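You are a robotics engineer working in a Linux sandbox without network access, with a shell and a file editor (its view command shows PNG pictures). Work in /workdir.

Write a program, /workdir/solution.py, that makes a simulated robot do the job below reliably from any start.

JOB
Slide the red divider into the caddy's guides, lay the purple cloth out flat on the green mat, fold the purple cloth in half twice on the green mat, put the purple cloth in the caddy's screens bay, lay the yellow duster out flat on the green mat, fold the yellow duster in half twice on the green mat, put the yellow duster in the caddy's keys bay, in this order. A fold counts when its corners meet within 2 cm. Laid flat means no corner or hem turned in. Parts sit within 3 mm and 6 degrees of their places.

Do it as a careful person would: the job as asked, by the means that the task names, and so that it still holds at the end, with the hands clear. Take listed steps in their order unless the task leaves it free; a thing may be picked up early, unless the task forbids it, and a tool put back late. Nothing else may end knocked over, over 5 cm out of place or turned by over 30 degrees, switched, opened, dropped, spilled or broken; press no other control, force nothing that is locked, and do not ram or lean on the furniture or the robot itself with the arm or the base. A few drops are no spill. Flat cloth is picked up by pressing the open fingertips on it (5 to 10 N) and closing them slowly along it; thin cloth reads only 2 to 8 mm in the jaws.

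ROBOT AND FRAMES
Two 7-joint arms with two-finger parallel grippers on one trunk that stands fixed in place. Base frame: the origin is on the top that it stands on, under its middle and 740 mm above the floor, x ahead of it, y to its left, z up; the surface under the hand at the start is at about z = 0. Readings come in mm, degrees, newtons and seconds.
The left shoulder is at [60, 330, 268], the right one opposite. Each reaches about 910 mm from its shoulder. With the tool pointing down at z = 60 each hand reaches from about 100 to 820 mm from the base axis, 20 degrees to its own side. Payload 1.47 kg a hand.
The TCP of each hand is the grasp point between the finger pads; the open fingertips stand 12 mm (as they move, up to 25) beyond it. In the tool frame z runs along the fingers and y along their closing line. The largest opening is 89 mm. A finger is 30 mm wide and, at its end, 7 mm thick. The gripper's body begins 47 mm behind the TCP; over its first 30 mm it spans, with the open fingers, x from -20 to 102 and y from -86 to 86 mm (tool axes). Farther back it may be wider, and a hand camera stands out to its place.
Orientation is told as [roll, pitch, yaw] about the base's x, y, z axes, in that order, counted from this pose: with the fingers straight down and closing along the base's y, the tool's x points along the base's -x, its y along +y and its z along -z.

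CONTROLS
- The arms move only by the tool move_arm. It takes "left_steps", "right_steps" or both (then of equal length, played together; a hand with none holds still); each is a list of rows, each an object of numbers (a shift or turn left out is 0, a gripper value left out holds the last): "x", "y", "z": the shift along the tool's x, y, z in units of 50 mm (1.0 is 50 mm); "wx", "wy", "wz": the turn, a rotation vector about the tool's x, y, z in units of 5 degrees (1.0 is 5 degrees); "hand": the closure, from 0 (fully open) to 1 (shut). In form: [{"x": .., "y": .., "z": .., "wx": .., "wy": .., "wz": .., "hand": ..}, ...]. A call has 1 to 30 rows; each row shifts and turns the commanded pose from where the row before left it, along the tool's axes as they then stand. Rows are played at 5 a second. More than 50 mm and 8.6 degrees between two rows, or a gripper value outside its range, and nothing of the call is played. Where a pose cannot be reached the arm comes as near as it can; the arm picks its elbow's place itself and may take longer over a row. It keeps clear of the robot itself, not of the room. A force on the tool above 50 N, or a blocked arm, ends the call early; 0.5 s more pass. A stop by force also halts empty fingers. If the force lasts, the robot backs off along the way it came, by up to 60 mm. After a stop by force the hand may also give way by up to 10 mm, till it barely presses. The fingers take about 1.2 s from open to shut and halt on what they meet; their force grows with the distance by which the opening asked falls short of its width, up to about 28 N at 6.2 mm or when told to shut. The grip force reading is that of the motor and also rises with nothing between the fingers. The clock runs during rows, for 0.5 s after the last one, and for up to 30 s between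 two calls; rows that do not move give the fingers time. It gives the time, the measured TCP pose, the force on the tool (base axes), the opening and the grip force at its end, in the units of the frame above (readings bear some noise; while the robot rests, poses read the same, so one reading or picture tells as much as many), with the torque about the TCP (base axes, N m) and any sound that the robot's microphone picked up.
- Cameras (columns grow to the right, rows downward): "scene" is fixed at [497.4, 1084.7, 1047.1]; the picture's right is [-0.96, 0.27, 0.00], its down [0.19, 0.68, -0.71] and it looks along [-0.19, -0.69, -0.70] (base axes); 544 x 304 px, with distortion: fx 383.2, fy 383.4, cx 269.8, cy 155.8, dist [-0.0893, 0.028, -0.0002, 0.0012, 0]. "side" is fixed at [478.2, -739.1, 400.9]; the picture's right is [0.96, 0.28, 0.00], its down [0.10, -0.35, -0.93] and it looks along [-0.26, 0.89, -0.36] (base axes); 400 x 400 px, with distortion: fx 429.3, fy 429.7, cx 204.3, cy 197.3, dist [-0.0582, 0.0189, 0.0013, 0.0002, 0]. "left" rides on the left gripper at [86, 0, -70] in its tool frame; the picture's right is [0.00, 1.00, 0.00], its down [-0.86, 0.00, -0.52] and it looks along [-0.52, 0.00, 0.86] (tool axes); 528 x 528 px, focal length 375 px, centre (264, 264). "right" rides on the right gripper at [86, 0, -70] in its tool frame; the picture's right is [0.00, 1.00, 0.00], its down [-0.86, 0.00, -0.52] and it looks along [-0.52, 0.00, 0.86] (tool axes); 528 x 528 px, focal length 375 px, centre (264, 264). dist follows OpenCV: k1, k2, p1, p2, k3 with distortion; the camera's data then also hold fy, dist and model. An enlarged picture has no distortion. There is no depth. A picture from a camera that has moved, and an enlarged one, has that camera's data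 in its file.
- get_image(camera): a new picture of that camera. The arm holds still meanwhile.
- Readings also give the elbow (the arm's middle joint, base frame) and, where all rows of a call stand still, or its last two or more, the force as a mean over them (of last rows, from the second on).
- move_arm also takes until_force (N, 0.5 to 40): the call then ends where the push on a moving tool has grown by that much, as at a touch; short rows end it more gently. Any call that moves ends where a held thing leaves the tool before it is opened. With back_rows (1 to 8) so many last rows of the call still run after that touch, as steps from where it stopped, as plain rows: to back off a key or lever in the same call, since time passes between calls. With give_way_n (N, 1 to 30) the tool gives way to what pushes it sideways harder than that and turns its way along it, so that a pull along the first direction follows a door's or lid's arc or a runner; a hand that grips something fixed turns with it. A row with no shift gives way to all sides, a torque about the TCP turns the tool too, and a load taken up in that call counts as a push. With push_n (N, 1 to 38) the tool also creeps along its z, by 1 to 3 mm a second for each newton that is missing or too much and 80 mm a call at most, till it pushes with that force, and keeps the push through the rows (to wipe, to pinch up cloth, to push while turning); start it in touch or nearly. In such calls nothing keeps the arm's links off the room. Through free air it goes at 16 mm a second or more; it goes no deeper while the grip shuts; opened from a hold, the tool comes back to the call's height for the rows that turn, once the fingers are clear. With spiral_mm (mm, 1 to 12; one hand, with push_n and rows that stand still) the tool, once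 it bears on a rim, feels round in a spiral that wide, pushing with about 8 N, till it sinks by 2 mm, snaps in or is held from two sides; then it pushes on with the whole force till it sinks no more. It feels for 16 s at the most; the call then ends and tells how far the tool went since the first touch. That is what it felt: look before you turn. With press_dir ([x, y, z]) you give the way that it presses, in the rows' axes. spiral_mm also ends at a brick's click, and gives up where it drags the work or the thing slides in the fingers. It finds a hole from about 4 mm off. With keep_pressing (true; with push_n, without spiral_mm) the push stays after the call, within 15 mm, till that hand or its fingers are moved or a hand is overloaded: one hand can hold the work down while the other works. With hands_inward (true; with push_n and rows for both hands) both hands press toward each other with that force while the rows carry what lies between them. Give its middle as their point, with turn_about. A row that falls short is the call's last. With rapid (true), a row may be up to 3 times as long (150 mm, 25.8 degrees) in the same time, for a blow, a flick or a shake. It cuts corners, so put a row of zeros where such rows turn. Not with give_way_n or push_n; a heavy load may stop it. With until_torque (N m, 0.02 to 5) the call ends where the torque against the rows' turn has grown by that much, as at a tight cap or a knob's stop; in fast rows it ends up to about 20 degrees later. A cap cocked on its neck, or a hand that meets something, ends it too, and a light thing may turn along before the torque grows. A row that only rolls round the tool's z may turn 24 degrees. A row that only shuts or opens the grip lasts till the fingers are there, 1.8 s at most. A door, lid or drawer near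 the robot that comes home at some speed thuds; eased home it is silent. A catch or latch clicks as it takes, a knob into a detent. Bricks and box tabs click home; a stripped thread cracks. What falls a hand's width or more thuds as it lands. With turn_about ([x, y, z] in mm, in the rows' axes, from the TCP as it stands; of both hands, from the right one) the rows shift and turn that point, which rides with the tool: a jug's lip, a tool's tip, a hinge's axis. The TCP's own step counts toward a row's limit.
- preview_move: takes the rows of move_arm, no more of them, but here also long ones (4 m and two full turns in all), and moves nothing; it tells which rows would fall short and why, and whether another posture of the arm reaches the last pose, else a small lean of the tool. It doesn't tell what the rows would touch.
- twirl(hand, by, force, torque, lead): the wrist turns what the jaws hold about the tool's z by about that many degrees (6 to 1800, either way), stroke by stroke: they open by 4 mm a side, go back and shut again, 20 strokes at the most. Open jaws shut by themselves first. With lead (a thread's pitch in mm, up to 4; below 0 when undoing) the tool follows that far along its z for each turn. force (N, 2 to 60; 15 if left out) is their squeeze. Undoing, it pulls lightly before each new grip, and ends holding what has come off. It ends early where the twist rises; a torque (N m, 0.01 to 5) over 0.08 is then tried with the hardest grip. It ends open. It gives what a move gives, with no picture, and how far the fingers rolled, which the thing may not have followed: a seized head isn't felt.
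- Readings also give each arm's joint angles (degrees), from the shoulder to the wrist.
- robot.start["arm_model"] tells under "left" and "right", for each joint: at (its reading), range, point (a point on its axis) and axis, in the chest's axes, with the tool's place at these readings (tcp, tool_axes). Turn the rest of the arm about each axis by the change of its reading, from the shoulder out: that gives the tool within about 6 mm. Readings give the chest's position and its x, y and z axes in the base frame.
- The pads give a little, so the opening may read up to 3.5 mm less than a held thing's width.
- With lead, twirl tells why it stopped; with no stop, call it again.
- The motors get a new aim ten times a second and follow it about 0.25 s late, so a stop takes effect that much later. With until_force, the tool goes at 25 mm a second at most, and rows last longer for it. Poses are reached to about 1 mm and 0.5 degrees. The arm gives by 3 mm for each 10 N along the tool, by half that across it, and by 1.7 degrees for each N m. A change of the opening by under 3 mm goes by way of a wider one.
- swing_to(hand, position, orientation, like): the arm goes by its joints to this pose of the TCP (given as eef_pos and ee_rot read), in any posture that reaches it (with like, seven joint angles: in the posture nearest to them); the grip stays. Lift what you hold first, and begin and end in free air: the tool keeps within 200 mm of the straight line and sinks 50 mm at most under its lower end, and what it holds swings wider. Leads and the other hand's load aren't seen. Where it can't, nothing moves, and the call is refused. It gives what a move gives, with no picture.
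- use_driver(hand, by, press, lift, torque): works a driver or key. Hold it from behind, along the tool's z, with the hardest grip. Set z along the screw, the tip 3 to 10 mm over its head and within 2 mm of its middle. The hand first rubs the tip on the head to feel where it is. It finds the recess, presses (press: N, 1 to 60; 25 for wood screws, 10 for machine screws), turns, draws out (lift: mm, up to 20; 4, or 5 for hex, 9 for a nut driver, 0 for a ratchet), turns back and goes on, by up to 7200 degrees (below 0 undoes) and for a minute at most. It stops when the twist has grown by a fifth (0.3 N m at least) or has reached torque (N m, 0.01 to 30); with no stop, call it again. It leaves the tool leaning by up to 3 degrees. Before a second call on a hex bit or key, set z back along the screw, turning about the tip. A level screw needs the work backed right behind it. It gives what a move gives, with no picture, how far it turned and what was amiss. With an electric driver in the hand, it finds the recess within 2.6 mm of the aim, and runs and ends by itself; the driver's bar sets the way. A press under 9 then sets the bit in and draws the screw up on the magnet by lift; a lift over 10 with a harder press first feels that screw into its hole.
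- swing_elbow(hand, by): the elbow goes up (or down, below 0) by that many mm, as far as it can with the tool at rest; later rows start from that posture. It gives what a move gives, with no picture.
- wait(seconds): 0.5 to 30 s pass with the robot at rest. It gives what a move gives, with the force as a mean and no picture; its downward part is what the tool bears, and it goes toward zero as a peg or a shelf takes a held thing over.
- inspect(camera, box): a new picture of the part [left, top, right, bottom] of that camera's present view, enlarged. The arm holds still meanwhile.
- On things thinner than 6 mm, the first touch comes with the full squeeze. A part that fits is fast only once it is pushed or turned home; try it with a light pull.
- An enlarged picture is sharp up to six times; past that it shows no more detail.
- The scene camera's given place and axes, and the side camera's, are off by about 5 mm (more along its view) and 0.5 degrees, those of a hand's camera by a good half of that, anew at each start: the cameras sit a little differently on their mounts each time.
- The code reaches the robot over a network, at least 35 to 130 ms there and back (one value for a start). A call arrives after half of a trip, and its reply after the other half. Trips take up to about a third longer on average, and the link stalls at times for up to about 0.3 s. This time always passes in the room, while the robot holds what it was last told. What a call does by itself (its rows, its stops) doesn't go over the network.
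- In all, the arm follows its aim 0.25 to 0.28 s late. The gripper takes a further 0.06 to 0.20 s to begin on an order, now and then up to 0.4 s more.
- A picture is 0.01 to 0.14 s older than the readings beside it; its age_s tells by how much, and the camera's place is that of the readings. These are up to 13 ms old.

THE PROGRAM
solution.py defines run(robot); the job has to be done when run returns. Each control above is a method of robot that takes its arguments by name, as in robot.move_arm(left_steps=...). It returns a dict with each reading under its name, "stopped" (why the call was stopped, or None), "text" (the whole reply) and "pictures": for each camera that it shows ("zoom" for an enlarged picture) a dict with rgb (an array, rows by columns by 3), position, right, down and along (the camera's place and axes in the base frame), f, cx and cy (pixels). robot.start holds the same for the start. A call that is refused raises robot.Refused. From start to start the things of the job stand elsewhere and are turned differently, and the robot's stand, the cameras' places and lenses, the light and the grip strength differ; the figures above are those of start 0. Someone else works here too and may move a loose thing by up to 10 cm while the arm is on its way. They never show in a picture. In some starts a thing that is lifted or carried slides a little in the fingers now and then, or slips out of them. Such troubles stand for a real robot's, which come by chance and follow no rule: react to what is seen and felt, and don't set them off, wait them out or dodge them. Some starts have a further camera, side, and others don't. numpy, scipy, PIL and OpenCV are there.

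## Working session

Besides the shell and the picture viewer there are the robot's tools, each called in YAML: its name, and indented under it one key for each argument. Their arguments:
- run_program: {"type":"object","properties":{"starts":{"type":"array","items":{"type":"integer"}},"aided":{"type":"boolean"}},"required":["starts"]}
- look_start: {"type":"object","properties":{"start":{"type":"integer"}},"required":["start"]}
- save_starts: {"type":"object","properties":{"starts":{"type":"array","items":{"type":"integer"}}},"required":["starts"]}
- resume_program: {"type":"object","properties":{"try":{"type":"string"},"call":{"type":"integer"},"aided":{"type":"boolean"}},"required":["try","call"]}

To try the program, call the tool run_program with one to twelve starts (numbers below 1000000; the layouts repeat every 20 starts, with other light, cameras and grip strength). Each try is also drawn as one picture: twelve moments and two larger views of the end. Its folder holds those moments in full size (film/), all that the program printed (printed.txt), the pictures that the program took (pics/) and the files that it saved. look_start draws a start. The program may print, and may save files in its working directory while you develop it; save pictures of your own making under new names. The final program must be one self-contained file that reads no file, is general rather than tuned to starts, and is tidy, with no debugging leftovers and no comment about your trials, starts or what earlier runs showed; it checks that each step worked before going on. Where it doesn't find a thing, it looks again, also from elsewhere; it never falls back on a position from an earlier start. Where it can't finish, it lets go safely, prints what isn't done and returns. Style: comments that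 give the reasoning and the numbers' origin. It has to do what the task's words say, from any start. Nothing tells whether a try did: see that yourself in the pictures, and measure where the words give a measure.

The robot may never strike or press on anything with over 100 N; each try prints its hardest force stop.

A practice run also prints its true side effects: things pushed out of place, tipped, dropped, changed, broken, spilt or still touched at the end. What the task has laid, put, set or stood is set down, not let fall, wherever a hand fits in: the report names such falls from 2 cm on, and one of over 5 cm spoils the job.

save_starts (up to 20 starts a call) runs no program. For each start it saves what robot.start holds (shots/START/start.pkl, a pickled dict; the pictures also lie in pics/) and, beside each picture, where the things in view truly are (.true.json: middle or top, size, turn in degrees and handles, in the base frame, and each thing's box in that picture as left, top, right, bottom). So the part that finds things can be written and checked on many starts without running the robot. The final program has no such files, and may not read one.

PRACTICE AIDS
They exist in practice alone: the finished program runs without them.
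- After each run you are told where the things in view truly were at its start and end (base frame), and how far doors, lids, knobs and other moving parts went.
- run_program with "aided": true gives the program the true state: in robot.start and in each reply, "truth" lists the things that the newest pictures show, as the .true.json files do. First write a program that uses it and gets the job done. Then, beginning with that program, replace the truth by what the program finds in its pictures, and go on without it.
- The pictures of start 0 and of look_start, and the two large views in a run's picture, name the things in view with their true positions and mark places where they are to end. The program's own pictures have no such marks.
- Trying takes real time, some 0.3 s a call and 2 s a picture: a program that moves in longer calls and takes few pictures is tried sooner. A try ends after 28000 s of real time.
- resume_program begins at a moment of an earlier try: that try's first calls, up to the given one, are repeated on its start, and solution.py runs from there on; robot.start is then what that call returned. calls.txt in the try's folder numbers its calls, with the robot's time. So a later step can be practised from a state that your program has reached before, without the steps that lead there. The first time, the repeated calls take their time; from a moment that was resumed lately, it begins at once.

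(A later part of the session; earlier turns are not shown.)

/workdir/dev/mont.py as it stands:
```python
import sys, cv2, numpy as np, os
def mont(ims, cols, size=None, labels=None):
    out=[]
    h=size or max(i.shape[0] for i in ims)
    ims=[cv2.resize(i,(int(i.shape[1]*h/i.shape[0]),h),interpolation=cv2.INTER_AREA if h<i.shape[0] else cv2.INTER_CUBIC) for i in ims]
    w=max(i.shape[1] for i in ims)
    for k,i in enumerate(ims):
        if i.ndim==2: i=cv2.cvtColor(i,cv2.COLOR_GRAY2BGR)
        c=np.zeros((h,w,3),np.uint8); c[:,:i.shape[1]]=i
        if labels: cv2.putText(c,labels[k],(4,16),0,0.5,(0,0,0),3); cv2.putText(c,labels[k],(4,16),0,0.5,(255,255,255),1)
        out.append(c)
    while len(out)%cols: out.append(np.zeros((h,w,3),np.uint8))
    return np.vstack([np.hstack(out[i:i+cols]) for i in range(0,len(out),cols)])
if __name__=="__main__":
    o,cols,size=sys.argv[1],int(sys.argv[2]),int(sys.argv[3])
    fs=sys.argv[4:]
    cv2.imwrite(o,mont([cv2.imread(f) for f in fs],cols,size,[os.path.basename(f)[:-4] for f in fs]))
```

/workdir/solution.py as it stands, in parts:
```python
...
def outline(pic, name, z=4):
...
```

View /workdir/tmp/m.png

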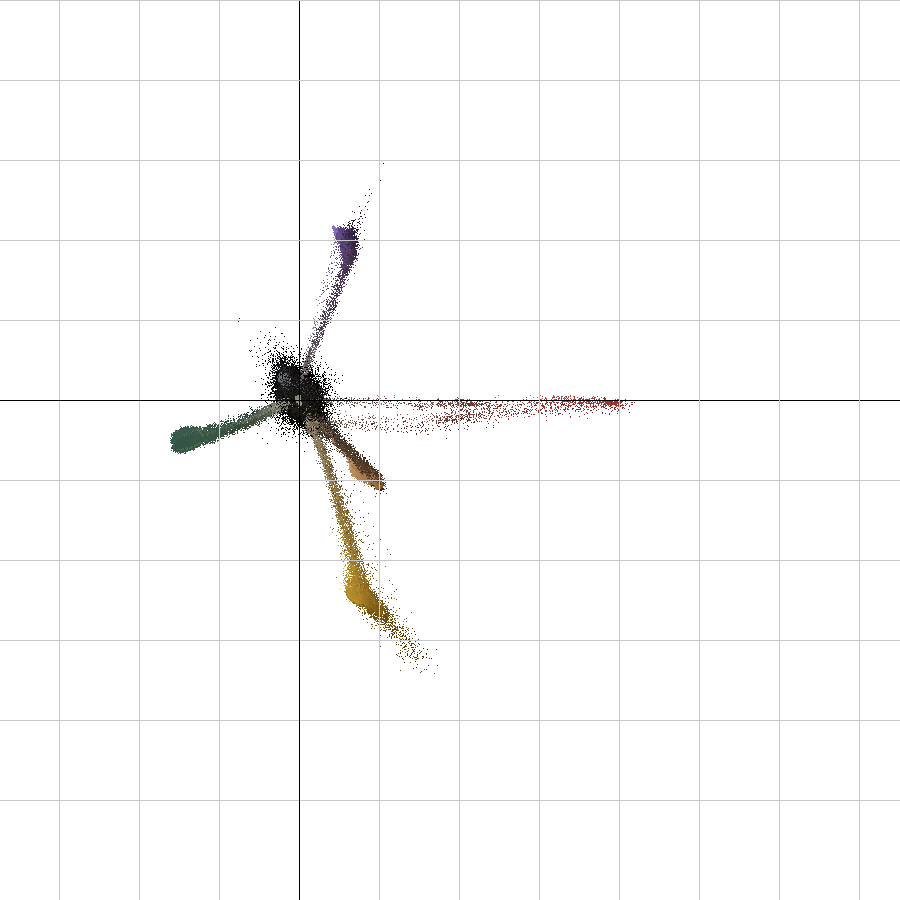

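```bash
cd /workdir && mkdir -p src && cat > src/p0.py <<'EOF'
"""Fit the divider into the caddy, then spread, fold and stow both cloths.

Everything is found with the two hand cameras, which are first calibrated on
the edges of the mat.  Each step is checked by touch or by sight and is done
again if it has not worked.  Lengths are in mm, angles in degrees, forces in N.
"""
import itertools
from collections import namedtuple

import cv2
import numpy as np
from scipy.ndimage import gaussian_filter1d, maximum_filter1d
from scipy.optimize import least_squares
from scipy.spatial import cKDTree
from scipy.spatial.transform import Rotation

# The robot, from its description.
HANDS = ("left", "right")
OTHER = {"left": "right", "right": "left"}
SIDE = {"left": 1.0, "right": -1.0}
SHOULDER = {hand: np.array([60.0, 330.0 * SIDE[hand]]) for hand in HANDS}
TOOL_DOWN = np.diag([-1.0, 1.0, -1.0])
CAMERA_IN_TOOL = np.array([86.0, 0.0, -70.0])
WIDE_OPEN = 89.0
FINGERTIP = 25.0  # beyond the TCP, with the fingers less than half open


class Unfinished(Exception):
    """A step cannot be completed; the message says why."""


# ------------------------------------------------------------------ geometry

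def length(v):
    return float(np.linalg.norm(v))


def unit(v):
    return np.asarray(v, float) / (length(v) + 1e-12)


def heading(v):
    return float(np.degrees(np.arctan2(v[1], v[0])))


def toward(angle):
    return np.array([np.cos(np.radians(angle)), np.sin(np.radians(angle))])


def perp(v):
    return np.array([-v[1], v[0]])


def at(xy, z):
    return np.array([xy[0], xy[1], z], float)


def nearest(angle, to, period=360.0):
    """The equivalent of an angle that lies nearest to another one."""
    return to + (angle - to + period / 2) % period - period / 2


def turned(vector):
    """The matrix of a rotation vector."""
    return Rotation.from_rotvec(vector, degrees=True).as_matrix()


def area(outline):
    return cv2.contourArea(outline.astype(np.float32))


class Rect(namedtuple("Rect", "middle angle size")):
    """A rectangle on the table; size[0] runs along angle."""

    @classmethod
    def around(cls, points):
        middle, size, angle = cv2.minAreaRect(np.asarray(points, np.float32))
        if size[0] < size[1]:
            size, angle = size[::-1], angle + 90
        return cls(np.array(middle), angle, np.array(size))

    @property
    def axes(self):
        return np.array([toward(self.angle), toward(self.angle + 90)])

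    @property
    def corners(self):
        return self.middle + np.array([[1, 1], [-1, 1], [-1, -1], [1, -1]]) * self.size / 2 @ self.axes

    def outside(self, points):
        """How far points lie outside the rectangle (negative: inside)."""
        return (np.abs((points - self.middle) @ self.axes.T) - self.size / 2).max(-1)


EOF
cat > src/p1.py <<'EOF'
# ---------------------------------------------------------------------- arms

# A waypoint of one hand; what is left out stays as it was.  lean is the way
# (x, y) that the wrist stands off the TCP, with the angle as its length.
Way = namedtuple("Way", "place yaw lean gap z rows", defaults=(None,) * 5 + (1,))
UPRIGHT = (0.0, 0.0)


def tool_axes(yaw, lean):
    return turned([-lean[1], lean[0], 0]) @ turned([0, 0, yaw]) @ TOOL_DOWN


def yaw_and_lean(axes):
    up = -axes[:, 2]
    lean = unit(up[:2]) * np.degrees(np.arccos(np.clip(up[2], -1, 1)))
    return heading(-(turned([lean[1], -lean[0], 0]) @ axes)[:, 0]), lean


def easy_yaw(hand, place):
    """The yaw at which the wrist is in the middle of its 350 degrees of travel."""
    return heading(np.asarray(place)[:2] - SHOULDER[hand]) - 180


class Arms:
    """Moves the hands through waypoints given in the base frame."""

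    def __init__(self, robot):
        self.robot = robot
        self.reply = robot.start
        self.aim = {hand: self.measured(hand) for hand in HANDS}

    def frame(self, hand):
        """The measured place and axes of the tool."""
        turn = Rotation.from_euler("xyz", self.reply[hand + "_ee_rot"], degrees=True)
        return np.array(self.reply[hand + "_eef_pos"], float), turn.as_matrix() @ TOOL_DOWN

    def measured(self, hand):
        place, axes = self.frame(hand)
        yaw, lean = yaw_and_lean(axes)
        return np.array([*place, nearest(yaw, easy_yaw(hand, place)), *lean])

    def place(self, hand):
        return self.aim[hand][:3].copy()

    def yaw(self, hand):
        return self.aim[hand][3]

    def gap(self, hand):
        return self.reply[hand + "_opening"]

    def rows(self, paths, step, turn):
        """Cut the hands' paths into rows of at most that step and turn."""
        paths = {hand: [path] if isinstance(path, Way) else path for hand, path in paths.items()}
        now = {hand: self.aim[hand].copy() for hand in paths}
        rows = {hand: [] for hand in paths}
        for ways in itertools.zip_longest(*paths.values(), fillvalue=Way()):
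            goals, count = [], 1
            for hand, way in zip(paths, ways):
                goal = now[hand].copy()
                for first, value in ((0, way.place), (2, way.z), (3, way.yaw), (4, way.lean)):
                    if value is not None:
                        goal[first:first + np.size(value)] = value
                change = goal - now[hand]
                count = int(np.ceil(max(count, way.rows, length(change[:3]) / step, length(change[3:]) / turn)))
                goals.append(goal)
            for hand, way, goal in zip(paths, ways, goals):
                poses = np.linspace(now[hand], goal, count + 1)
                for a, b in zip(poses, poses[1:]):
                    axes = tool_axes(a[3], a[4:])
                    shift = axes.T @ (b - a)[:3]
                    spin = Rotation.from_matrix(axes.T @ tool_axes(b[3], b[4:])).as_rotvec(degrees=True)
                    row = dict(zip(("x", "y", "z", "wx", "wy", "wz"), map(float, [*shift / 50, *spin / 5])))
                    if way.gap is not None:
                        row["hand"] = float(np.clip(1 - way.gap / WIDE_OPEN, 0, 1))
                    rows[hand].append(row)
                now[hand] = goal
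        return rows, now

    def can(self, paths):
        """Whether the arms reach all these waypoints."""
        rows, _ = self.rows(paths, 400, 60)
        try:
            reply = self.robot.preview_move(**{hand + "_steps": r[:30] for hand, r in rows.items()})
        except self.robot.Refused:
            return False
        if "fall short" in reply["text"]: log("   preview", len(next(iter(rows.values()))), reply["text"][:250].replace("\n", " | "))  # DEV
        return "fall short" not in reply["text"]

    def go(self, paths, step=45.0, turn=8.0, rest=0, **options):
        """Follow the paths, then stand for rest rows.  False if the move was stopped."""
        rows, goals = self.rows(paths, step, turn)
        rows = {hand: r + [{"x": 0.0}] * rest for hand, r in rows.items()}
        for first in range(0, max(map(len, rows.values())), 30):
            steps = {hand + "_steps": r[first:first + 30] for hand, r in rows.items()}
            self.reply = self.robot.move_arm(**steps, **options)
            log_move(self, steps, goals, options)  # DEV
            if self.reply["stopped"]:
                break
        for hand, goal in goals.items():
            # Rows go on from the last aim, unless the arm did not get there.
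            seen = self.measured(hand)
            if self.reply["stopped"] or length(seen[:3] - goal[:3]) > 10:
                goal = seen
            elif "push_n" in options:
                goal[2] = seen[2]
            self.aim[hand] = goal
        return not self.reply["stopped"]


EOF
cat > src/p2.py <<'EOF'
# ------------------------------------------------------------------- cameras

# Each colour as a score that is positive on it, from r = (R - G) / sum and
# b = (B - G) / sum with the table balanced to grey.  The limits lie half way
# between the table (0, 0) or the mat (-0.15, -0.05) and purple (0.06, 0.19),
# yellow (0.08, -0.24) or red (0.33, 0); second terms shut out wood and blue.
COLOURS = {
    "green": lambda r, b: np.minimum(-r - 0.07, 0.04 - b),
    "purple": lambda r, b: np.minimum(b + 0.3 * r - 0.08, r + 0.09),
    "yellow": lambda r, b: np.minimum(-b - 0.14, -b - 1.7 * r),
    "red": lambda r, b: r - 0.12 - np.abs(b),
}


class Picture:
    """A picture with its camera; mount corrects the camera's place and axes."""

    def __init__(self, raw, mount=np.zeros(6), white=None):
        self.raw = raw
        rgb = cv2.GaussianBlur(raw["rgb"].astype(np.float32), (0, 0), 0.7)
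        if white is None:
            pale = (rgb.min(2) > 0.7 * rgb.max(2)) & (rgb.min(2) > 60)
            white = np.median(rgb[pale], 0) if pale.any() else np.ones(3)
        self.white = white
        self.rgb = (rgb * white.mean() / white).astype(np.float32)
        self.centre = np.array([raw["cx"], raw["cy"]])
        self.remount(mount)

    def remount(self, mount):
        axes = np.array([self.raw[name] for name in ("right", "down", "along")]).T
        self.place = self.raw["position"] + axes @ mount[:3]
        self.axes = axes @ turned(mount[3:])

    def pixels(self, points):
        local = (points - self.place) @ self.axes
        return self.centre + self.raw["f"] * local[..., :2] / np.maximum(local[..., 2:], 1)

    def rays(self, pixels):
        return (pixels - self.centre) / self.raw["f"] @ self.axes.T[:2] + self.axes[:, 2]

    def on_level(self, pixels, z):
        rays = self.rays(pixels)
        return self.place[:2] + rays[..., :2] * (z - self.place[2]) / np.minimum(rays[..., 2:], -1e-3)

    def margin(self, pixels):
        """How many pixels from the picture's border."""
        return np.minimum(pixels, self.rgb.shape[1::-1] - pixels).min(-1)

    def plan(self, rect, z, scale):
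        """A level rectangle's brightness, with scale pixels a mm, and each pixel's place."""
        u, v = ((np.arange(n) - (n - 1) / 2) / scale for n in np.round(rect.size * scale).astype(int))
        places = rect.middle + np.dstack(np.meshgrid(u, v)) @ rect.axes
        pixels = self.pixels(np.dstack([places, np.full(places.shape[:2], z)])) - 0.5
        return cv2.remap(self.rgb.mean(2), pixels.astype(np.float32), None, cv2.INTER_LINEAR), places

    def score(self, colour):
        red, green, blue = cv2.split(self.rgb)
        total = red + green + blue + 20  # 20 keeps the grain of dark parts colourless
        return COLOURS[colour]((red - green) / total, (blue - green) / total)

    def blobs(self, colour, z, least):
        """Outlines, in fractions of pixels, of the patches of over least mm2, largest first."""
        score = self.score(colour)
        slope = np.dstack(np.gradient(score)[::-1])
        mask = cv2.morphologyEx((score > 0).astype(np.uint8), cv2.MORPH_CLOSE, np.ones((3, 3)))
        found = []
        for contour in cv2.findContours(mask, cv2.RETR_EXTERNAL, cv2.CHAIN_APPROX_NONE)[0]:
            u, v = contour[:, 0].T
            to_edge = -slope[v, u] * (score[v, u] / ((slope[v, u] ** 2).sum(1) + 1e-9))[:, None]
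            pixels = contour[:, 0] + 0.5 + np.clip(to_edge, -1, 1)
            places = self.on_level(pixels, z)
            in_reach = min(length(places.mean(0) - s) for s in SHOULDER.values()) < 680
            if in_reach and area(places) > least:
                found.append(pixels)
        return sorted(found, key=area, reverse=True)


class Eyes:
    """The two hand cameras."""

    def __init__(self, robot, arms):
        self.robot, self.arms = robot, arms
        self.mount = {hand: np.zeros(6) for hand in HANDS}
        self.white = dict.fromkeys(HANDS)

    def snap(self, hand, point=None, width=None):
        """A picture from where the hand is, enlarged to that width round a point if one is given."""
        if point is None:
            raw = self.robot.get_image(camera=hand)["pictures"][hand]
        else:
            whole = self.robot.start["pictures"][hand]
            whole = FIRST_PICS[hand]  # DEV
            size = len(whole["rgb"])
            place, axes = self.arms.frame(hand)
            x, y, z = (point - place) @ axes - CAMERA_IN_TOOL
            scale = whole["f"] / (0.86 * z - 0.52 * x)  # 0.86, 0.52: the camera's tilt on the hand
            half = np.clip(scale * width / 2, size / 12, size / 2)
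            middle = np.clip(size / 2 + scale * np.array([y, -0.86 * x - 0.52 * z]), half, size - half)
            box = [int(v) for v in (*middle - half, *middle + half)]
            raw = self.robot.inspect(camera=hand, box=box)["pictures"]["zoom"]
        keep(hand, raw, self)  # DEV
        return Picture(raw, self.mount[hand], self.white[hand])

    @staticmethod
    def viewpoint(camera, yaw, pitch=19.0):
        """The waypoint that puts the camera there.  At a pitch of 19 degrees the
        part of the picture that the fingers leave free is centred straight below."""
        lean = toward(yaw) * pitch
        return Way(camera - tool_axes(yaw, lean) @ CAMERA_IN_TOOL, yaw, lean, WIDE_OPEN)

    def look(self, hand, camera, yaw=None, pitch=19.0):
        yaw = easy_yaw(hand, camera) if yaw is None else yaw
        self.arms.go({hand: self.viewpoint(camera, yaw, pitch)}, rest=2)
        return self.snap(hand)

    def calibrate(self, hand, spot):
        """Find the camera's true mount, as that for which the mat's edges seen from
        four sides fall on one rectangle.  Returns the rectangle."""
        turns = np.array([120, 40, -40, -120])
        if self.arms.yaw(hand) < easy_yaw(hand, spot):
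            turns = -turns
        pictures = [self.look(hand, at(spot, height), easy_yaw(hand, spot) + turn, pitch)
                    for turn, pitch, height in zip(turns, (14, 34, 30, 12), (370, 290, 400, 330))]
        self.white[hand] = np.median([p.white / p.white.mean() for p in pictures], 0)
        pictures = [p for p in pictures if p.blobs("green", MAT_TOP, 30000)]
        if len(pictures) < 3:
            return None
        edges = [p.blobs("green", MAT_TOP, 30000)[0] for p in pictures]
        edges = [e[p.margin(e) > 4][::3] for p, e in zip(pictures, edges)]

        def places(mount):
            for picture in pictures:
                picture.remount(mount)
            return np.vstack([p.on_level(e, MAT_TOP) for p, e in zip(pictures, edges)])

        def misfit(x, used):
            # The mount is known to within about 3 mm and 0.3 degrees.
            expected = x[:6] / [3, 3, 3, 0.3, 0.3, 0.3]
            return np.r_[Rect(x[6:8], x[8], x[9:]).outside(places(x[:6])[used]), expected]

        mat = Rect.around(places(np.zeros(6)))
        x = np.r_[np.zeros(6), mat.middle, mat.angle, mat.size]
        for limit in (12, 4, 1.5):  # sheds the edges of whatever hides a part of the mat
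            used = np.abs(misfit(x, slice(None))[:-6]) < limit
            x = least_squares(misfit, x, args=(used,)).x
        self.mount[hand] = x[:6]
        log("CALIB", hand, np.round(x, 2).tolist(), used.mean(), misfit(x, used).std())  # DEV
        return Rect(x[6:8], x[8], x[9:]) if used.mean() > 0.5 else None


EOF
sed -i 's/^class Unfinished/# The things of the job, measured in hand camera pictures.\nMAT_TOP = 2.0\n\n\nclass Unfinished/' src/p0.py
cat > dev/wrap.py <<'EOF'

# ---- DEV wrapper
import time, pickle, builtins
np.set_printoptions(precision=1, suppress=True, linewidth=220)
_log = open("log.txt", "w"); _T0 = time.time(); _n = [0]; LAST = {}; CALLS = [0]
FIRST_PICS = {}
def log(*a):
    builtins.print(*[("%.1f" % x if isinstance(x, float) and abs(x) > 2 else "%.2f" % x if isinstance(x, float) else x) for x in a], file=_log); _log.flush()
def print(*a): log("PRINT", *a)
def log_move(A, steps, goals, options):
    r = A.reply
    log("  mv#%d" % CALLS[0], len(next(iter(steps.values()))), "t=%.1f T=%d" % (r["t"], time.time() - _T0), *["%s %s e%s F%s o%s" % (h[0], A.measured(h), A.measured(h)[:3] - goals[h][:3], np.array(r.get(h + "_mean force", r[h + "_contact_force"])), r[h + "_opening"]) for h in goals], options or "", ("STOP " + r["stopped"][:150]) if r["stopped"] else "", *[(k, v) for k, v in r.items() if "short" in k or "sound" in k or "heard" in k])
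def keep(hand, raw, eyes):
    pickle.dump(dict(hand=hand, raw=raw, mount=eyes.mount[hand], white=eyes.white[hand], truth=LAST.get("truth"), frame=eyes.arms.frame(hand)), open("k%03d.pkl" % CALLS[0], "wb"))
def truth(name):
    return LAST.get("all", {}).get(name)
def tlog(name):
    t = next((x for x in LAST.get("truth") or [] if x["name"].startswith(name)), None)
    if t and "own_corners" in t: log("   TRUTH k%03d" % CALLS[0], np.array(t["own_corners"]).astype(int).tolist(), "open", t["lies_open"], "top", t["top_z"])
    elif t: log("   TRUTH k%03d" % CALLS[0], t["centre"], t["yaw"], t.get("tilt"))
    return t
class Proxy:
    def __init__(self, robot):
        self._r = robot; self.start = dict(robot.start); self.Refused = robot.Refused; self._note(robot.start)
        self.start["pictures"] = dict(self.start["pictures"])
        self.resumed = robot.start.get("t", 1) > 0
        if "t" not in self.start: self.start = dict(robot.wait(seconds=0.5), pictures={})
        for h in HANDS:
            if h not in self.start["pictures"]: self.start["pictures"][h] = self.get_image(camera=h)["pictures"][h]
            FIRST_PICS[h] = self.start["pictures"][h]
    def _note(self, r):
        if r.get("truth") and r.get("pictures"):
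            LAST["truth"] = r["truth"]; LAST.setdefault("all", {}).update({x["name"]: x for x in r["truth"]})
    def __getattr__(self, name):
        def call(**kw):
            r = getattr(self._r, name)(**kw); CALLS[0] += 1; self._note(r); return r
        return call
LAYOUT = [[342.8, 519.5],[428.2, 476.9],[342.8, 509.7],[392.3, 506.8],[375.0, 519.6],[385.7, 511.6],[422.2, 481.9],[372.7, 483.8],[454.0, 471.3],[418.1, 439.2],[309.3, 476.6],[396.0, 482.5],[354.7, 452.3],[372.1, 516.8],[299.9, 387.1],[368.6, 491.9],[364.2, 527.2],[388.9, 509.4],[394.5, 505.0],[387.1, 510.8]]
def layout(robot):
    return int(np.argmin(np.linalg.norm(np.array(LAYOUT) - robot.start["left_eef_pos"][:2], axis=1)))
def run(robot):
    import traceback
    try: dev_run(Proxy(robot))
    except Exception: log("EXC", traceback.format_exc())
    log("END real", time.time() - _T0)
EOF
cat > dev/d1.py <<'EOF'
def dev_run(robot):
    A = Arms(robot); E = Eyes(robot, A)
    A.go({"right": Way([340, -140, 250])})
    E.calibrate("left", np.array([320., 190]))
    A.go({"left": Way([340, 520, 250], -180, UPRIGHT)})
    E.calibrate("right", np.array([320., 190]))
    E.look("right", at([330, -130], 420), -270)
    c = np.array(truth("cleaning caddy")["centre"][:2])
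    E.look("right", at(c, 260), -180)
    for s in (1, -1): E.snap("right", at(c + [0, 84 * s], 45), 50)
    d = tlog("red divider"); p = np.array(d["centre"][:2])
    E.look("right", at(p + [0, 110], 260), -90); d = tlog("red divider")
    E.look("right", at(p, 260), -180); d = tlog("red divider")
    for k in range(2):
        p = np.array(d["centre"][:2])
        A.go({"right": Way(at(p, 120), d["yaw"] - 180, UPRIGHT, 40)}, rest=2); E.snap("right"); d = tlog("red divider")
    A.go({"right": [Way(z=73, rows=4), Way(gap=0)]}, rest=2); E.snap("right"); tlog("red divider")
    A.go({"right": Way(z=128, rows=5)}, rest=2); E.snap("right"); tlog("red divider")
    t = tlog("cleaning caddy") or truth("cleaning caddy")
    A.go({"right": Way(t["centre"][:2], t["yaw"])}, step=15, turn=6, rest=2); E.snap("right"); tlog("red divider"); tlog("cleaning caddy")
    A.go({"right": Way(z=66)}, step=4, until_force=5); E.snap("right"); tlog("red divider")
    A.go({"right": [Way(gap=40), Way(z=130)]})
    E.look("right", at(c + [80, 0], 260), -180); tlog("red divider"); tlog("cleaning caddy")
EOF
cat src/p0.py src/p1.py src/p2.py dev/wrap.py dev/d1.py > solution.py; python3 -c "import ast;ast.parse(open('solution.py').read())"
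```

```text
(no output)
```

run_program:
  starts: [4,14,15,16,17,18,19,1]
  aided: true

```text
start 4: the program ran to its end; ended at 66 s after 43 calls; force stops 0; side effects: none; picture: runs/011_start4/film.png
truly, at the start (base frame, mm): red divider middle [227.0, -31.0, 34.0], turned 3.0 degrees; purple cloth middle [249.0, 497.0, 20.0], its own corners [[263.0, 506.0, 1.0], [242.0, 410.0, 1.0], [243.0, 420.0, 2.0], [193.0, 580.0, 1.0]], 21% lying open; green mat top [320.0, 190.0, 2.0], turned 90.0 degrees; caddy's screens bay top [240.0, -165.0, 4.0], turned -90.0 degrees; yellow duster middle [456.0, 494.0, 20.0], its own corners [[497.0, 484.0, 1.0], [463.0, 382.0, 1.0], [393.0, 466.0, 38.0], [493.0, 584.0, 1.0]], 28% lying open; caddy's keys bay top [420.0, -165.0, 4.0], turned -90.0 degrees; divider stand middle [227.0, -31.0, 11.0], turned 3.0 degrees; cleaning caddy middle [330.0, -165.0, 23.0], turned -90.0 degrees
truly, at the end (base frame, mm): red divider middle [331.0, -165.0, 33.0], turned 90.0 degrees; purple cloth middle [249.0, 497.0, 20.0], its own corners [[263.0, 506.0, 1.0], [242.0, 410.0, 1.0], [243.0, 420.0, 2.0], [193.0, 580.0, 1.0]], 21% lying open; green mat top [320.0, 190.0, 2.0], turned 90.0 degrees; caddy's screens bay top [240.0, -165.0, 4.0], turned -90.0 degrees; yellow duster middle [456.0, 494.0, 20.0], its own corners [[497.0, 484.0, 1.0], [463.0, 382.0, 1.0], [393.0, 466.0, 38.0], [493.0, 584.0, 1.0]], 28% lying open; caddy's keys bay top [420.0, -165.0, 4.0], turned -90.0 degrees; cleaning caddy middle [330.0, -165.0, 23.0], turned -90.0 degrees; divider stand middle [227.0, -32.0, 11.0], turned 3.0 degrees

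start 14: the program ran to its end; ended at 71 s after 43 calls; force stops 0; side effects: none; picture: runs/011_start14/film.png
truly, at the start (base frame, mm): red divider middle [313.0, -27.0, 34.0], turned 0.0 degrees; purple cloth middle [249.0, 497.0, 20.0], its own corners [[263.0, 506.0, 1.0], [242.0, 410.0, 1.0], [243.0, 420.0, 2.0], [193.0, 580.0, 1.0]], 21% lying open; green mat top [320.0, 190.0, 2.0], turned 90.0 degrees; caddy's screens bay top [240.0, -165.0, 4.0], turned -90.0 degrees; yellow duster middle [456.0, 494.0, 20.0], its own corners [[497.0, 484.0, 1.0], [463.0, 382.0, 1.0], [393.0, 466.0, 38.0], [493.0, 584.0, 1.0]], 28% lying open; caddy's keys bay top [420.0, -165.0, 4.0], turned -90.0 degrees; divider stand middle [313.0, -27.0, 11.0], turned 0.0 degrees; cleaning caddy middle [330.0, -165.0, 23.0], turned -90.0 degrees
truly, at the end (base frame, mm): red divider middle [330.0, -165.0, 33.0], turned 90.0 degrees; purple cloth middle [249.0, 497.0, 20.0], its own corners [[263.0, 506.0, 1.0], [242.0, 410.0, 1.0], [243.0, 420.0, 2.0], [193.0, 580.0, 1.0]], 21% lying open; green mat top [320.0, 190.0, 2.0], turned 90.0 degrees; caddy's screens bay top [240.0, -165.0, 4.0], turned -90.0 degrees; yellow duster middle [456.0, 494.0, 20.0], its own corners [[497.0, 484.0, 1.0], [463.0, 382.0, 1.0], [393.0, 466.0, 38.0], [493.0, 584.0, 1.0]], 28% lying open; caddy's keys bay top [420.0, -165.0, 4.0], turned -90.0 degrees; cleaning caddy middle [330.0, -165.0, 23.0], turned -90.0 degrees; divider stand middle [313.0, -27.0, 11.0], turned 0.0 degrees; lead plug middle [188.0, -398.0, 7.0], turned 0.0 degrees; lead plug middle [224.0, -448.0, 7.0], turned 0.0 degrees; lead plug middle [152.0, -458.0, 7.0], turned 0.0 degrees

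start 15: the program ran to its end; ended at 70 s after 43 calls; force stops 0; side effects: none; picture: runs/011_start15/film.png
truly, at the start (base frame, mm): red divider middle [282.0, -28.0, 34.0], turned -3.0 degrees; purple cloth middle [249.0, 497.0, 20.0], its own corners [[263.0, 506.0, 1.0], [242.0, 410.0, 1.0], [243.0, 420.0, 2.0], [193.0, 580.0, 1.0]], 21% lying open; green mat top [320.0, 190.0, 2.0], turned 90.0 degrees; caddy's screens bay top [240.0, -165.0, 4.0], turned -90.0 degrees; yellow duster middle [456.0, 494.0, 20.0], its own corners [[497.0, 484.0, 1.0], [463.0, 382.0, 1.0], [393.0, 466.0, 38.0], [493.0, 584.0, 1.0]], 28% lying open; caddy's keys bay top [420.0, -165.0, 4.0], turned -90.0 degrees; divider stand middle [282.0, -28.0, 11.0], turned -3.0 degrees; cleaning caddy middle [330.0, -165.0, 23.0], turned -90.0 degrees
truly, at the end (base frame, mm): red divider middle [329.0, -166.0, 33.0], turned 90.0 degrees; purple cloth middle [249.0, 497.0, 20.0], its own corners [[263.0, 506.0, 1.0], [242.0, 410.0, 1.0], [243.0, 420.0, 2.0], [193.0, 580.0, 1.0]], 21% lying open; green mat top [320.0, 190.0, 2.0], turned 90.0 degrees; caddy's screens bay top [240.0, -165.0, 4.0], turned -90.0 degrees; yellow duster middle [456.0, 494.0, 20.0], its own corners [[497.0, 484.0, 1.0], [463.0, 382.0, 1.0], [393.0, 466.0, 38.0], [493.0, 584.0, 1.0]], 28% lying open; caddy's keys bay top [420.0, -165.0, 4.0], turned -90.0 degrees; cleaning caddy middle [330.0, -165.0, 23.0], turned -90.0 degrees; divider stand middle [282.0, -28.0, 11.0], turned -3.0 degrees

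start 16: the program ran to its end; ended at 66 s after 43 calls; force stops 0; side effects: none; picture: runs/011_start16/film.png
truly, at the start (base frame, mm): red divider middle [293.0, -24.0, 34.0], turned 4.0 degrees; purple cloth middle [248.0, 497.0, 20.0], its own corners [[263.0, 506.0, 1.0], [242.0, 410.0, 1.0], [242.0, 420.0, 2.0], [193.0, 580.0, 1.0]], 21% lying open; green mat top [320.0, 190.0, 2.0], turned 90.0 degrees; caddy's screens bay top [240.0, -165.0, 4.0], turned -90.0 degrees; yellow duster middle [456.0, 494.0, 20.0], its own corners [[497.0, 484.0, 1.0], [463.0, 382.0, 1.0], [393.0, 466.0, 38.0], [493.0, 584.0, 1.0]], 28% lying open; caddy's keys bay top [420.0, -165.0, 4.0], turned -90.0 degrees; divider stand middle [293.0, -24.0, 11.0], turned 4.0 degrees; cleaning caddy middle [330.0, -165.0, 23.0], turned -90.0 degrees
truly, at the end (base frame, mm): red divider middle [330.0, -173.0, 54.0], turned 90.0 degrees; purple cloth middle [248.0, 497.0, 20.0], its own corners [[263.0, 506.0, 1.0], [242.0, 410.0, 1.0], [242.0, 420.0, 2.0], [193.0, 580.0, 1.0]], 21% lying open; green mat top [320.0, 190.0, 2.0], turned 90.0 degrees; caddy's screens bay top [240.0, -165.0, 4.0], turned -90.0 degrees; yellow duster middle [456.0, 494.0, 20.0], its own corners [[497.0, 484.0, 1.0], [463.0, 382.0, 1.0], [393.0, 466.0, 38.0], [493.0, 584.0, 1.0]], 28% lying open; caddy's keys bay top [420.0, -165.0, 4.0], turned -90.0 degrees; cleaning caddy middle [330.0, -165.0, 23.0], turned -90.0 degrees; divider stand middle [293.0, -24.0, 11.0], turned 4.0 degrees

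start 17: the program ran to its end; ended at 68 s after 43 calls; force stops 0; side effects: none; picture: runs/011_start17/film.png
truly, at the start (base frame, mm): red divider middle [323.0, -24.0, 34.0], turned -1.0 degrees; purple cloth middle [249.0, 497.0, 20.0], its own corners [[263.0, 506.0, 1.0], [242.0, 410.0, 1.0], [243.0, 420.0, 2.0], [193.0, 580.0, 1.0]], 21% lying open; green mat top [320.0, 190.0, 2.0], turned 90.0 degrees; caddy's screens bay top [240.0, -165.0, 4.0], turned -90.0 degrees; yellow duster middle [456.0, 494.0, 20.0], its own corners [[497.0, 484.0, 1.0], [463.0, 382.0, 1.0], [393.0, 466.0, 38.0], [493.0, 584.0, 1.0]], 28% lying open; caddy's keys bay top [420.0, -165.0, 4.0], turned -90.0 degrees; divider stand middle [323.0, -24.0, 11.0], turned -1.0 degrees; cleaning caddy middle [330.0, -165.0, 23.0], turned -90.0 degrees
truly, at the end (base frame, mm): red divider middle [330.0, -165.0, 33.0], turned 90.0 degrees; purple cloth middle [249.0, 497.0, 20.0], its own corners [[263.0, 506.0, 1.0], [242.0, 410.0, 1.0], [243.0, 420.0, 2.0], [193.0, 580.0, 1.0]], 21% lying open; green mat top [320.0, 190.0, 2.0], turned 90.0 degrees; caddy's screens bay top [240.0, -165.0, 4.0], turned -90.0 degrees; yellow duster middle [456.0, 494.0, 20.0], its own corners [[497.0, 484.0, 1.0], [463.0, 382.0, 1.0], [393.0, 466.0, 38.0], [493.0, 584.0, 1.0]], 28% lying open; caddy's keys bay top [420.0, -165.0, 4.0], turned -90.0 degrees; cleaning caddy middle [330.0, -165.0, 23.0], turned -90.0 degrees; divider stand middle [323.0, -24.0, 11.0], turned -1.0 degrees

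start 18: the program ran to its end; ended at 68 s after 43 calls; force stops 0; side effects: none; picture: runs/011_start18/film.png
truly, at the start (base frame, mm): red divider middle [259.0, -27.0, 34.0], turned 0.0 degrees; purple cloth middle [249.0, 497.0, 20.0], its own corners [[263.0, 506.0, 1.0], [242.0, 410.0, 1.0], [243.0, 420.0, 2.0], [193.0, 580.0, 1.0]], 21% lying open; green mat top [320.0, 190.0, 2.0], turned 90.0 degrees; caddy's screens bay top [240.0, -165.0, 4.0], turned -90.0 degrees; yellow duster middle [456.0, 494.0, 20.0], its own corners [[497.0, 484.0, 1.0], [463.0, 382.0, 1.0], [393.0, 466.0, 38.0], [493.0, 584.0, 1.0]], 28% lying open; caddy's keys bay top [420.0, -165.0, 4.0], turned -90.0 degrees; divider stand middle [259.0, -27.0, 11.0], turned 0.0 degrees; cleaning caddy middle [330.0, -165.0, 23.0], turned -90.0 degrees
truly, at the end (base frame, mm): red divider middle [330.0, -168.0, 54.0], turned 90.0 degrees; purple cloth middle [249.0, 497.0, 20.0], its own corners [[263.0, 506.0, 1.0], [242.0, 410.0, 1.0], [243.0, 420.0, 2.0], [193.0, 580.0, 1.0]], 21% lying open; green mat top [320.0, 190.0, 2.0], turned 90.0 degrees; caddy's screens bay top [240.0, -165.0, 4.0], turned -90.0 degrees; yellow duster middle [456.0, 494.0, 20.0], its own corners [[497.0, 484.0, 1.0], [463.0, 382.0, 1.0], [393.0, 466.0, 38.0], [493.0, 584.0, 1.0]], 28% lying open; caddy's keys bay top [420.0, -165.0, 4.0], turned -90.0 degrees; cleaning caddy middle [330.0, -165.0, 23.0], turned -90.0 degrees; divider stand middle [259.0, -27.0, 11.0], turned 0.0 degrees; lead plug middle [260.0, -408.0, 7.0], turned 0.0 degrees; lead plug middle [296.0, -428.0, 7.0], turned 0.0 degrees; lead plug middle [188.0, -398.0, 7.0], turned 0.0 degrees; lead plug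 middle [224.0, -448.0, 7.0], turned 0.0 degrees

start 19: the program ran to its end; ended at 66 s after 43 calls; force stops 0; side effects: none; picture: runs/011_start19/film.png
truly, at the start (base frame, mm): red divider middle [247.0, -29.0, 34.0], turned 1.0 degrees; purple cloth middle [248.0, 497.0, 20.0], its own corners [[263.0, 506.0, 1.0], [242.0, 410.0, 1.0], [242.0, 420.0, 2.0], [193.0, 580.0, 1.0]], 21% lying open; green mat top [320.0, 190.0, 2.0], turned 90.0 degrees; caddy's screens bay top [240.0, -165.0, 4.0], turned -90.0 degrees; yellow duster middle [456.0, 494.0, 20.0], its own corners [[497.0, 484.0, 1.0], [463.0, 382.0, 1.0], [393.0, 466.0, 38.0], [493.0, 584.0, 1.0]], 28% lying open; caddy's keys bay top [420.0, -165.0, 4.0], turned -90.0 degrees; divider stand middle [247.0, -29.0, 11.0], turned 1.0 degrees; cleaning caddy middle [330.0, -165.0, 23.0], turned -90.0 degrees
truly, at the end (base frame, mm): red divider middle [330.0, -165.0, 33.0], turned 90.0 degrees; purple cloth middle [248.0, 497.0, 20.0], its own corners [[263.0, 506.0, 1.0], [242.0, 410.0, 1.0], [242.0, 420.0, 2.0], [193.0, 580.0, 1.0]], 21% lying open; green mat top [320.0, 190.0, 2.0], turned 90.0 degrees; caddy's screens bay top [240.0, -165.0, 4.0], turned -90.0 degrees; yellow duster middle [456.0, 494.0, 20.0], its own corners [[497.0, 484.0, 1.0], [463.0, 382.0, 1.0], [393.0, 466.0, 38.0], [493.0, 584.0, 1.0]], 28% lying open; caddy's keys bay top [420.0, -165.0, 4.0], turned -90.0 degrees; cleaning caddy middle [330.0, -165.0, 23.0], turned -90.0 degrees; divider stand middle [246.0, -29.0, 11.0], turned 1.0 degrees; lead plug middle [260.0, -408.0, 7.0], turned 0.0 degrees; lead plug middle [296.0, -428.0, 7.0], turned 0.0 degrees; lead plug middle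 [188.0, -398.0, 7.0], turned 0.0 degrees; lead plug middle [224.0, -448.0, 7.0], turned 0.0 degrees; lead plug middle [152.0, -458.0, 7.0], turned 0.0 degrees

start 1: the program ran to its end; ended at 64 s after 43 calls; force stops 0; side effects: none; picture: runs/011_start1/film.png
truly, at the start (base frame, mm): red divider middle [203.0, -25.0, 34.0], turned -8.0 degrees; purple cloth middle [248.0, 497.0, 20.0], its own corners [[263.0, 506.0, 1.0], [242.0, 410.0, 1.0], [242.0, 420.0, 2.0], [193.0, 580.0, 1.0]], 21% lying open; green mat top [320.0, 190.0, 2.0], turned 90.0 degrees; caddy's screens bay top [240.0, -165.0, 4.0], turned -90.0 degrees; yellow duster middle [456.0, 494.0, 20.0], its own corners [[497.0, 484.0, 1.0], [463.0, 382.0, 1.0], [393.0, 466.0, 38.0], [493.0, 584.0, 1.0]], 28% lying open; caddy's keys bay top [420.0, -165.0, 4.0], turned -90.0 degrees; divider stand middle [203.0, -25.0, 11.0], turned -8.0 degrees; cleaning caddy middle [330.0, -165.0, 23.0], turned -90.0 degrees
truly, at the end (base frame, mm): red divider middle [330.0, -166.0, 53.0], turned 90.0 degrees; purple cloth middle [248.0, 497.0, 20.0], its own corners [[263.0, 506.0, 1.0], [242.0, 410.0, 1.0], [242.0, 420.0, 2.0], [193.0, 580.0, 1.0]], 21% lying open; green mat top [320.0, 190.0, 2.0], turned 90.0 degrees; caddy's screens bay top [240.0, -165.0, 4.0], turned -90.0 degrees; yellow duster middle [456.0, 494.0, 20.0], its own corners [[497.0, 484.0, 1.0], [463.0, 382.0, 1.0], [393.0, 466.0, 38.0], [493.0, 584.0, 1.0]], 28% lying open; caddy's keys bay top [420.0, -165.0, 4.0], turned -90.0 degrees; cleaning caddy middle [330.0, -165.0, 23.0], turned -90.0 degrees; divider stand middle [203.0, -25.0, 11.0], turned -8.0 degrees; lead plug middle [260.0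, -408.0, 7.0], turned 0.0 degrees; lead plug middle [296.0, -428.0, 7.0], turned 0.0 degrees
```

```bash
cd /workdir; grep -h -E "CALIB|EXC|END" runs/011_*/log.txt; for s in 16 18 1; do echo == $s; tail -20 runs/011_start$s/log.txt | cut -c1-250; done
```

```text
CALIB left [-1.07, -2.72, -3.31, 0.13, 0.43, 0.21, 319.33, 191.13, 89.91, 337.8, 337.76] 0.87 0.20
CALIB right [2.02, -1.19, 2.35, -0.15, 0.13, -0.1, 319.07, 190.86, 89.95, 338.36, 338.34] 0.88 0.16
END real 54.1
CALIB left [2.18, -0.5, 5.38, -0.21, -0.33, 0.22, 319.4, 190.33, -0.08, 336.57, 336.48] 0.88 0.14
CALIB right [1.06, -0.72, 5.84, 0.2, 0.11, -0.06, 319.21, 189.85, 89.9, 338.67, 338.8] 0.88 0.15
END real 57.9
CALIB left [1.23, 0.09, -4.49, -0.17, -0.1, -0.1, 319.42, 190.77, 90.15, 337.86, 337.85] 0.87 0.15
CALIB right [0.41, -0.57, 2.68, -0.08, -0.03, 0.22, 319.27, 190.56, -0.05, 338.53, 338.53] 0.88 0.16
END real 61.1
CALIB left [0.75, 1.16, 2.48, -0.21, 0.22, -0.04, 320.9, 190.5, 90.02, 336.44, 336.42] 0.88 0.14
CALIB right [-0.83, -0.96, 0.88, 0.0, 0.27, 0.03, 320.1, 190.85, 89.89, 339.81, 339.87] 0.88 0.17
END real 54.5
CALIB left [-2.49, -3.11, -1.49, -0.32, -0.22, 0.36, 319.42, 188.61, 0.02, 335.6, 335.79] 0.88 0.16
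CALIB right [-1.97, -0.33, 2.52, -0.13, -0.13, -0.04, 319.85, 188.42, 89.96, 337.96, 337.89] 0.88 0.17
END real 55.1
CALIB left [3.9, -1.17, -1.52, -0.23, 0.14, 0.11, 320.8, 190.59, -0.02, 336.42, 336.46] 0.88 0.18
CALIB right [0.09, -0.44, -0.22, -0.29, -0.01, 0.3, 320.23, 190.65, 90.05, 337.54, 337.59] 0.98 0.13
END real 57.0
CALIB left [1.06, 0.03, 0.94, 0.2, 0.18, -0.03, 319.07, 189.95, 180.0, 337.67, 337.71] 0.88 0.13
CALIB right [0.5, 0.41, 3.51, -0.12, -0.15, 0.04, 319.25, 189.67, 89.89, 337.83, 337.91] 0.88 0.17
END real 57.4
CALIB left [0.95, 0.41, 0.15, -0.12, -0.16, 0.03, 321.08, 189.74, -0.01, 337.22, 337.32] 0.87 0.16
CALIB right [0.14, -1.97, 2.86, -0.11, 0.01, -0.21, 321.08, 190.27, 90.0, 337.64, 337.63] 0.88 0.16
END real 59.5
== 16
   TRUTH k028 [293.0, -24.0, 34.0] 4.0 0
  mv#29 5 t=48.1 T=37 r [ 294.   -24.9  119.4 -175.9    0.    -0.1] e[ 1.  -0.9 -0.6] F[ 0.4  0.2 -0.1] o40.3  
   TRUTH k030 [293.0, -24.0, 34.0] 4.0 0
  mv#31 3 t=49.4 T=39 r [ 293.8  -24.9  119.3 -175.9    0.    -0.1] e[ 0.8 -0.9 -0.7] F[-0.3 -0.2 -0.1] o40.3  
   TRUTH k032 [293.0, -24.0, 34.0] 4.0 0
  mv#33 7 t=52.7 T=41 r [ 292.8  -25.2   72.8 -175.9    0.    -0.1] e[-0.2 -1.2 -0.2] F[0.2 0.1 0.1] o12.0  
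   TRUTH k034 [293.0, -25.0, 34.0] 4.0 1
  mv#35 7 t=54.8 T=44 r [ 293.1  -25.3  127.9 -175.9    0.    -0.1] e[ 0.1 -1.3 -0.1] F[-0.1  0.  -0.3] o12.0  
   TRUTH k036 [293.0, -25.0, 89.0] 4.0 1
   TRUTH k036 [330.0, -165.0, 23.0] -90.0 0
  mv#37 17 t=58.9 T=48 r [ 329.9 -165.7  127.4  -89.8    0.1    0.1] e[-0.1 -0.7 -0.6] F[ 0.2 -0.7 -0.4] o12.0  
   TRUTH k038 [330.0, -166.0, 89.0] 90.0 1
   TRUTH k038 [330.0, -165.0, 23.0] -90.0 0
  mv#39 16 t=60.8 T=50 r [ 330.8 -165.5  112.2  -89.8    0.1    0.2] e[ 0.8 -0.5 46.2] F[0.3 0.6 1.2] o12.0 {'until_force': 5} STOP stopped in row 6 (right hand): the force on the tool changed by as much as was asked; the commanded pose now lies on t
   TRUTH k040 [330.0, -166.0, 74.0] 90.0 1
  mv#41 2 t=62.5 T=51 r [ 330.4 -165.8  130.3  -89.9   -0.1   -0. ] e[-0.4 -0.3  0.3] F[ 1.2 -0.6  0.4] o40.1  
  mv#42 14 t=65.9 T=53 r [ 350.8 -165.1  165.3 -180.   -19.1   -0.4] e[-0.7 -0.1 -0.5] F[-0.2  0.1 -0.1] o89.1  
   TRUTH k043 [330.0, -173.0, 54.0] 90.0 15
   TRUTH k043 [330.0, -165.0, 23.0] -90.0 0
END real 54.5
== 18
   TRUTH k028 [259.0, -27.0, 34.0] 0.00 0
  mv#29 5 t=49.6 T=39 r [ 258.9  -27.1  119.3 -179.8   -0.1   -0.1] e[-0.1 -0.1 -0.7] F[0.3 0.3 0.1] o39.5  
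   TRUTH k030 [259.0, -27.0, 34.0] 0.00 0
  mv#31 3 t=51.1 T=40 r [ 258.7  -27.1  119.4 -179.7   -0.1   -0.1] e[-0.3 -0.1 -0.6] F[ 0.1  0.  -0.1] o39.5  
   TRUTH k032 [259.0, -27.0, 34.0] 0.00 0
  mv#33 7 t=54.3 T=43 r [ 259.3  -28.    73.  -179.7   -0.1   -0. ] e[ 0.3 -1.   0. ] F[ 0.3 -0.2 -0.4] o11.8  
   TRUTH k034 [259.0, -28.0, 34.0] 0.00 1
  mv#35 7 t=56.5 T=45 r [ 258.9  -27.7  128.4 -179.7   -0.1   -0. ] e[-0.1 -0.7  0.4] F[-0.1 -0.2 -0.2] o11.8  
   TRUTH k036 [259.0, -27.0, 89.0] 0.00 1
   TRUTH k036 [330.0, -165.0, 23.0] -90.0 0
  mv#37 17 t=60.7 T=49 r [ 330.4 -165.6  128.2  -90.1    0.1   -0.1] e[ 0.4 -0.6  0.2] F[ 0.1 -0.1 -0.5] o11.8  
   TRUTH k038 [330.0, -166.0, 84.0] 90.0 0
   TRUTH k038 [330.0, -165.0, 23.0] -90.0 0
  mv#39 16 t=62.5 T=52 r [ 330.  -165.3  117.6  -90.1    0.1   -0. ] e[ 0.  -0.3 51.6] F[ 0.7  0.8 -0.5] o11.8 {'until_force': 5} STOP stopped in row 5 (right hand): the force on the tool changed by as much as was asked; the commanded pose now lies o
   TRUTH k040 [330.0, -166.0, 73.0] 90.0 1
  mv#41 2 t=64.2 T=54 r [ 329.7 -165.   130.7  -90.1   -0.    -0.1] e[-0.3  0.3  0.7] F[-0.5  0.2  0. ] o39.9  
  mv#42 14 t=67.6 T=56 r [ 350.9 -164.7  165.6 -179.9  -18.9    0.1] e[-0.6  0.3 -0.2] F[-0.   0.1  0. ] o88.5  
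   TRUTH k043 [330.0, -168.0, 54.0] 90.0 14
   TRUTH k043 [330.0, -165.0, 23.0] -90.0 0
END real 57.0
== 1
   TRUTH k028 [203.0, -25.0, 34.0] -8.0 0
  mv#29 5 t=46.8 T=38 r [ 203.5  -24.5  120.6 -187.7   -0.    -0.2] e[0.5 0.5 0.6] F[0.7 0.4 0. ] o39.1  
   TRUTH k030 [203.0, -25.0, 34.0] -8.0 0
  mv#31 3 t=48.0 T=39 r [ 203.3  -24.6  120.6 -187.7   -0.1   -0.3] e[0.3 0.4 0.6] F[-0.   0.1 -0.2] o39.1  
   TRUTH k032 [203.0, -25.0, 34.0] -8.0 0
  mv#33 7 t=51.0 T=41 r [ 203.2  -26.    74.  -187.7   -0.    -0. ] e[ 0.2 -1.   1. ] F[ 0.  -0.1  0.2] o11.9  
   TRUTH k034 [203.0, -26.0, 34.0] -8.0 1
  mv#35 7 t=53.0 T=44 r [ 203.1  -25.5  128.5 -187.8   -0.    -0. ] e[ 0.1 -0.5  0.5] F[-0.4 -0.4 -0.2] o11.9  
   TRUTH k036 [203.0, -25.0, 89.0] -8.0 1
   TRUTH k036 [330.0, -165.0, 23.0] -90.0 0
  mv#37 19 t=57.4 T=47 r [ 330.1 -165.1  129.   -90.    -0.     0.1] e[ 0.1 -0.1  1. ] F[ 0.2 -0.2 -0.4] o11.9  
   TRUTH k038 [330.0, -166.0, 89.0] 90.0 1
   TRUTH k038 [330.0, -165.0, 23.0] -90.0 0
  mv#39 16 t=59.2 T=49 r [ 329.8 -165.6  113.1  -90.    -0.     0.1] e[-0.2 -0.6 47.1] F[ 0.8  0.1 -0.4] o11.9 {'until_force': 5} STOP stopped in row 6 (right hand): the force on the tool changed by as much as was asked; the commanded pose now lies o
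   TRUTH k040 [330.0, -166.0, 73.0] 90.0 1
  mv#41 2 t=60.8 T=51 r [ 329.6 -164.6  130.9  -90.    -0.1    0.1] e[-0.2  1.   0.9] F[0.4 0.7 0.2] o40.0  
  mv#42 14 t=64.2 T=53 r [ 352.2 -164.6  166.6 -180.   -19.1   -0.3] e[0.7 0.4 0.8] F[0.  0.1 0.1] o88.8  
   TRUTH k043 [330.0, -166.0, 53.0] 90.0 14
   TRUTH k043 [330.0, -165.0, 23.0] -90.0 0
END real 54.1
```

```bash
cd /workdir && ls runs/011_start16/pics | grep png | tr '\n' ' '; python3 dev/mont.py tmp/m.png 4 400 runs/011_start16/pics/{020_right,022_right,023_zoom,024_zoom,026_right,032_right,038_right,043_right}.png
```

```text
000_left.png 000_right.png 000_scene.png 000_side.png 004_left.png 006_left.png 009_left.png 011_left.png 015_right.png 018_right.png 020_right.png 023_right.png 025_right.png 028_right.png 029_zoom.png 030_zoom.png 032_right.png 035_right.png 037_right.png 039_right.png 042_right.png 044_right.png 047_right.png 049_right.png 053_right.png [ WARN:0@0.015] global loadsave.cpp:275 findDecoder imread_('runs/011_start16/pics/022_right.png'): can't open/read file: check file path/integrity
[ WARN:0@0.015] global loadsave.cpp:275 findDecoder imread_('runs/011_start16/pics/023_zoom.png'): can't open/read file: check file path/integrity
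[ WARN:0@0.015] global loadsave.cpp:275 findDecoder imread_('runs/011_start16/pics/024_zoom.png'): can't open/read file: check file path/integrity
[ WARN:0@0.015] global loadsave.cpp:275 findDecoder imread_('runs/011_start16/pics/026_right.png'): can't open/read file: check file path/integrity
[ WARN:0@0.022] global loadsave.cpp:275 findDecoder imread_('runs/011_start16/pics/038_right.png'): can't open/read file: check file path/integrity
[ WARN:0@0.022] global loadsave.cpp:275 findDecoder imread_('runs/011_start16/pics/043_right.png'): can't open/read file: check file path/integrity
Traceback (most recent call last):
  File "/workdir/dev/mont.py", line 17, in <module>
    cv2.imwrite(o,mont([cv2.imread(f) for f in fs],cols,size,[os.path.basename(f)[:-4] for f in fs]))
                  ~~~~^^^^^^^^^^^^^^^^^^^^^^^^^^^^^^^^^^^^^^^^^^^^^^^^^^^^^^^^^^^^^^^^^^^^^^^^^^^^^^
  File "/workdir/dev/mont.py", line 5, in mont
    ims=[cv2.resize(i,(int(i.shape[1]*h/i.shape[0]),h),interpolation=cv2.INTER_AREA if h<i.shape[0] else cv2.INTER_CUBIC) for i in ims]
                           ^^^^^^^
AttributeError: 'NoneType' object has no attribute 'shape'
```

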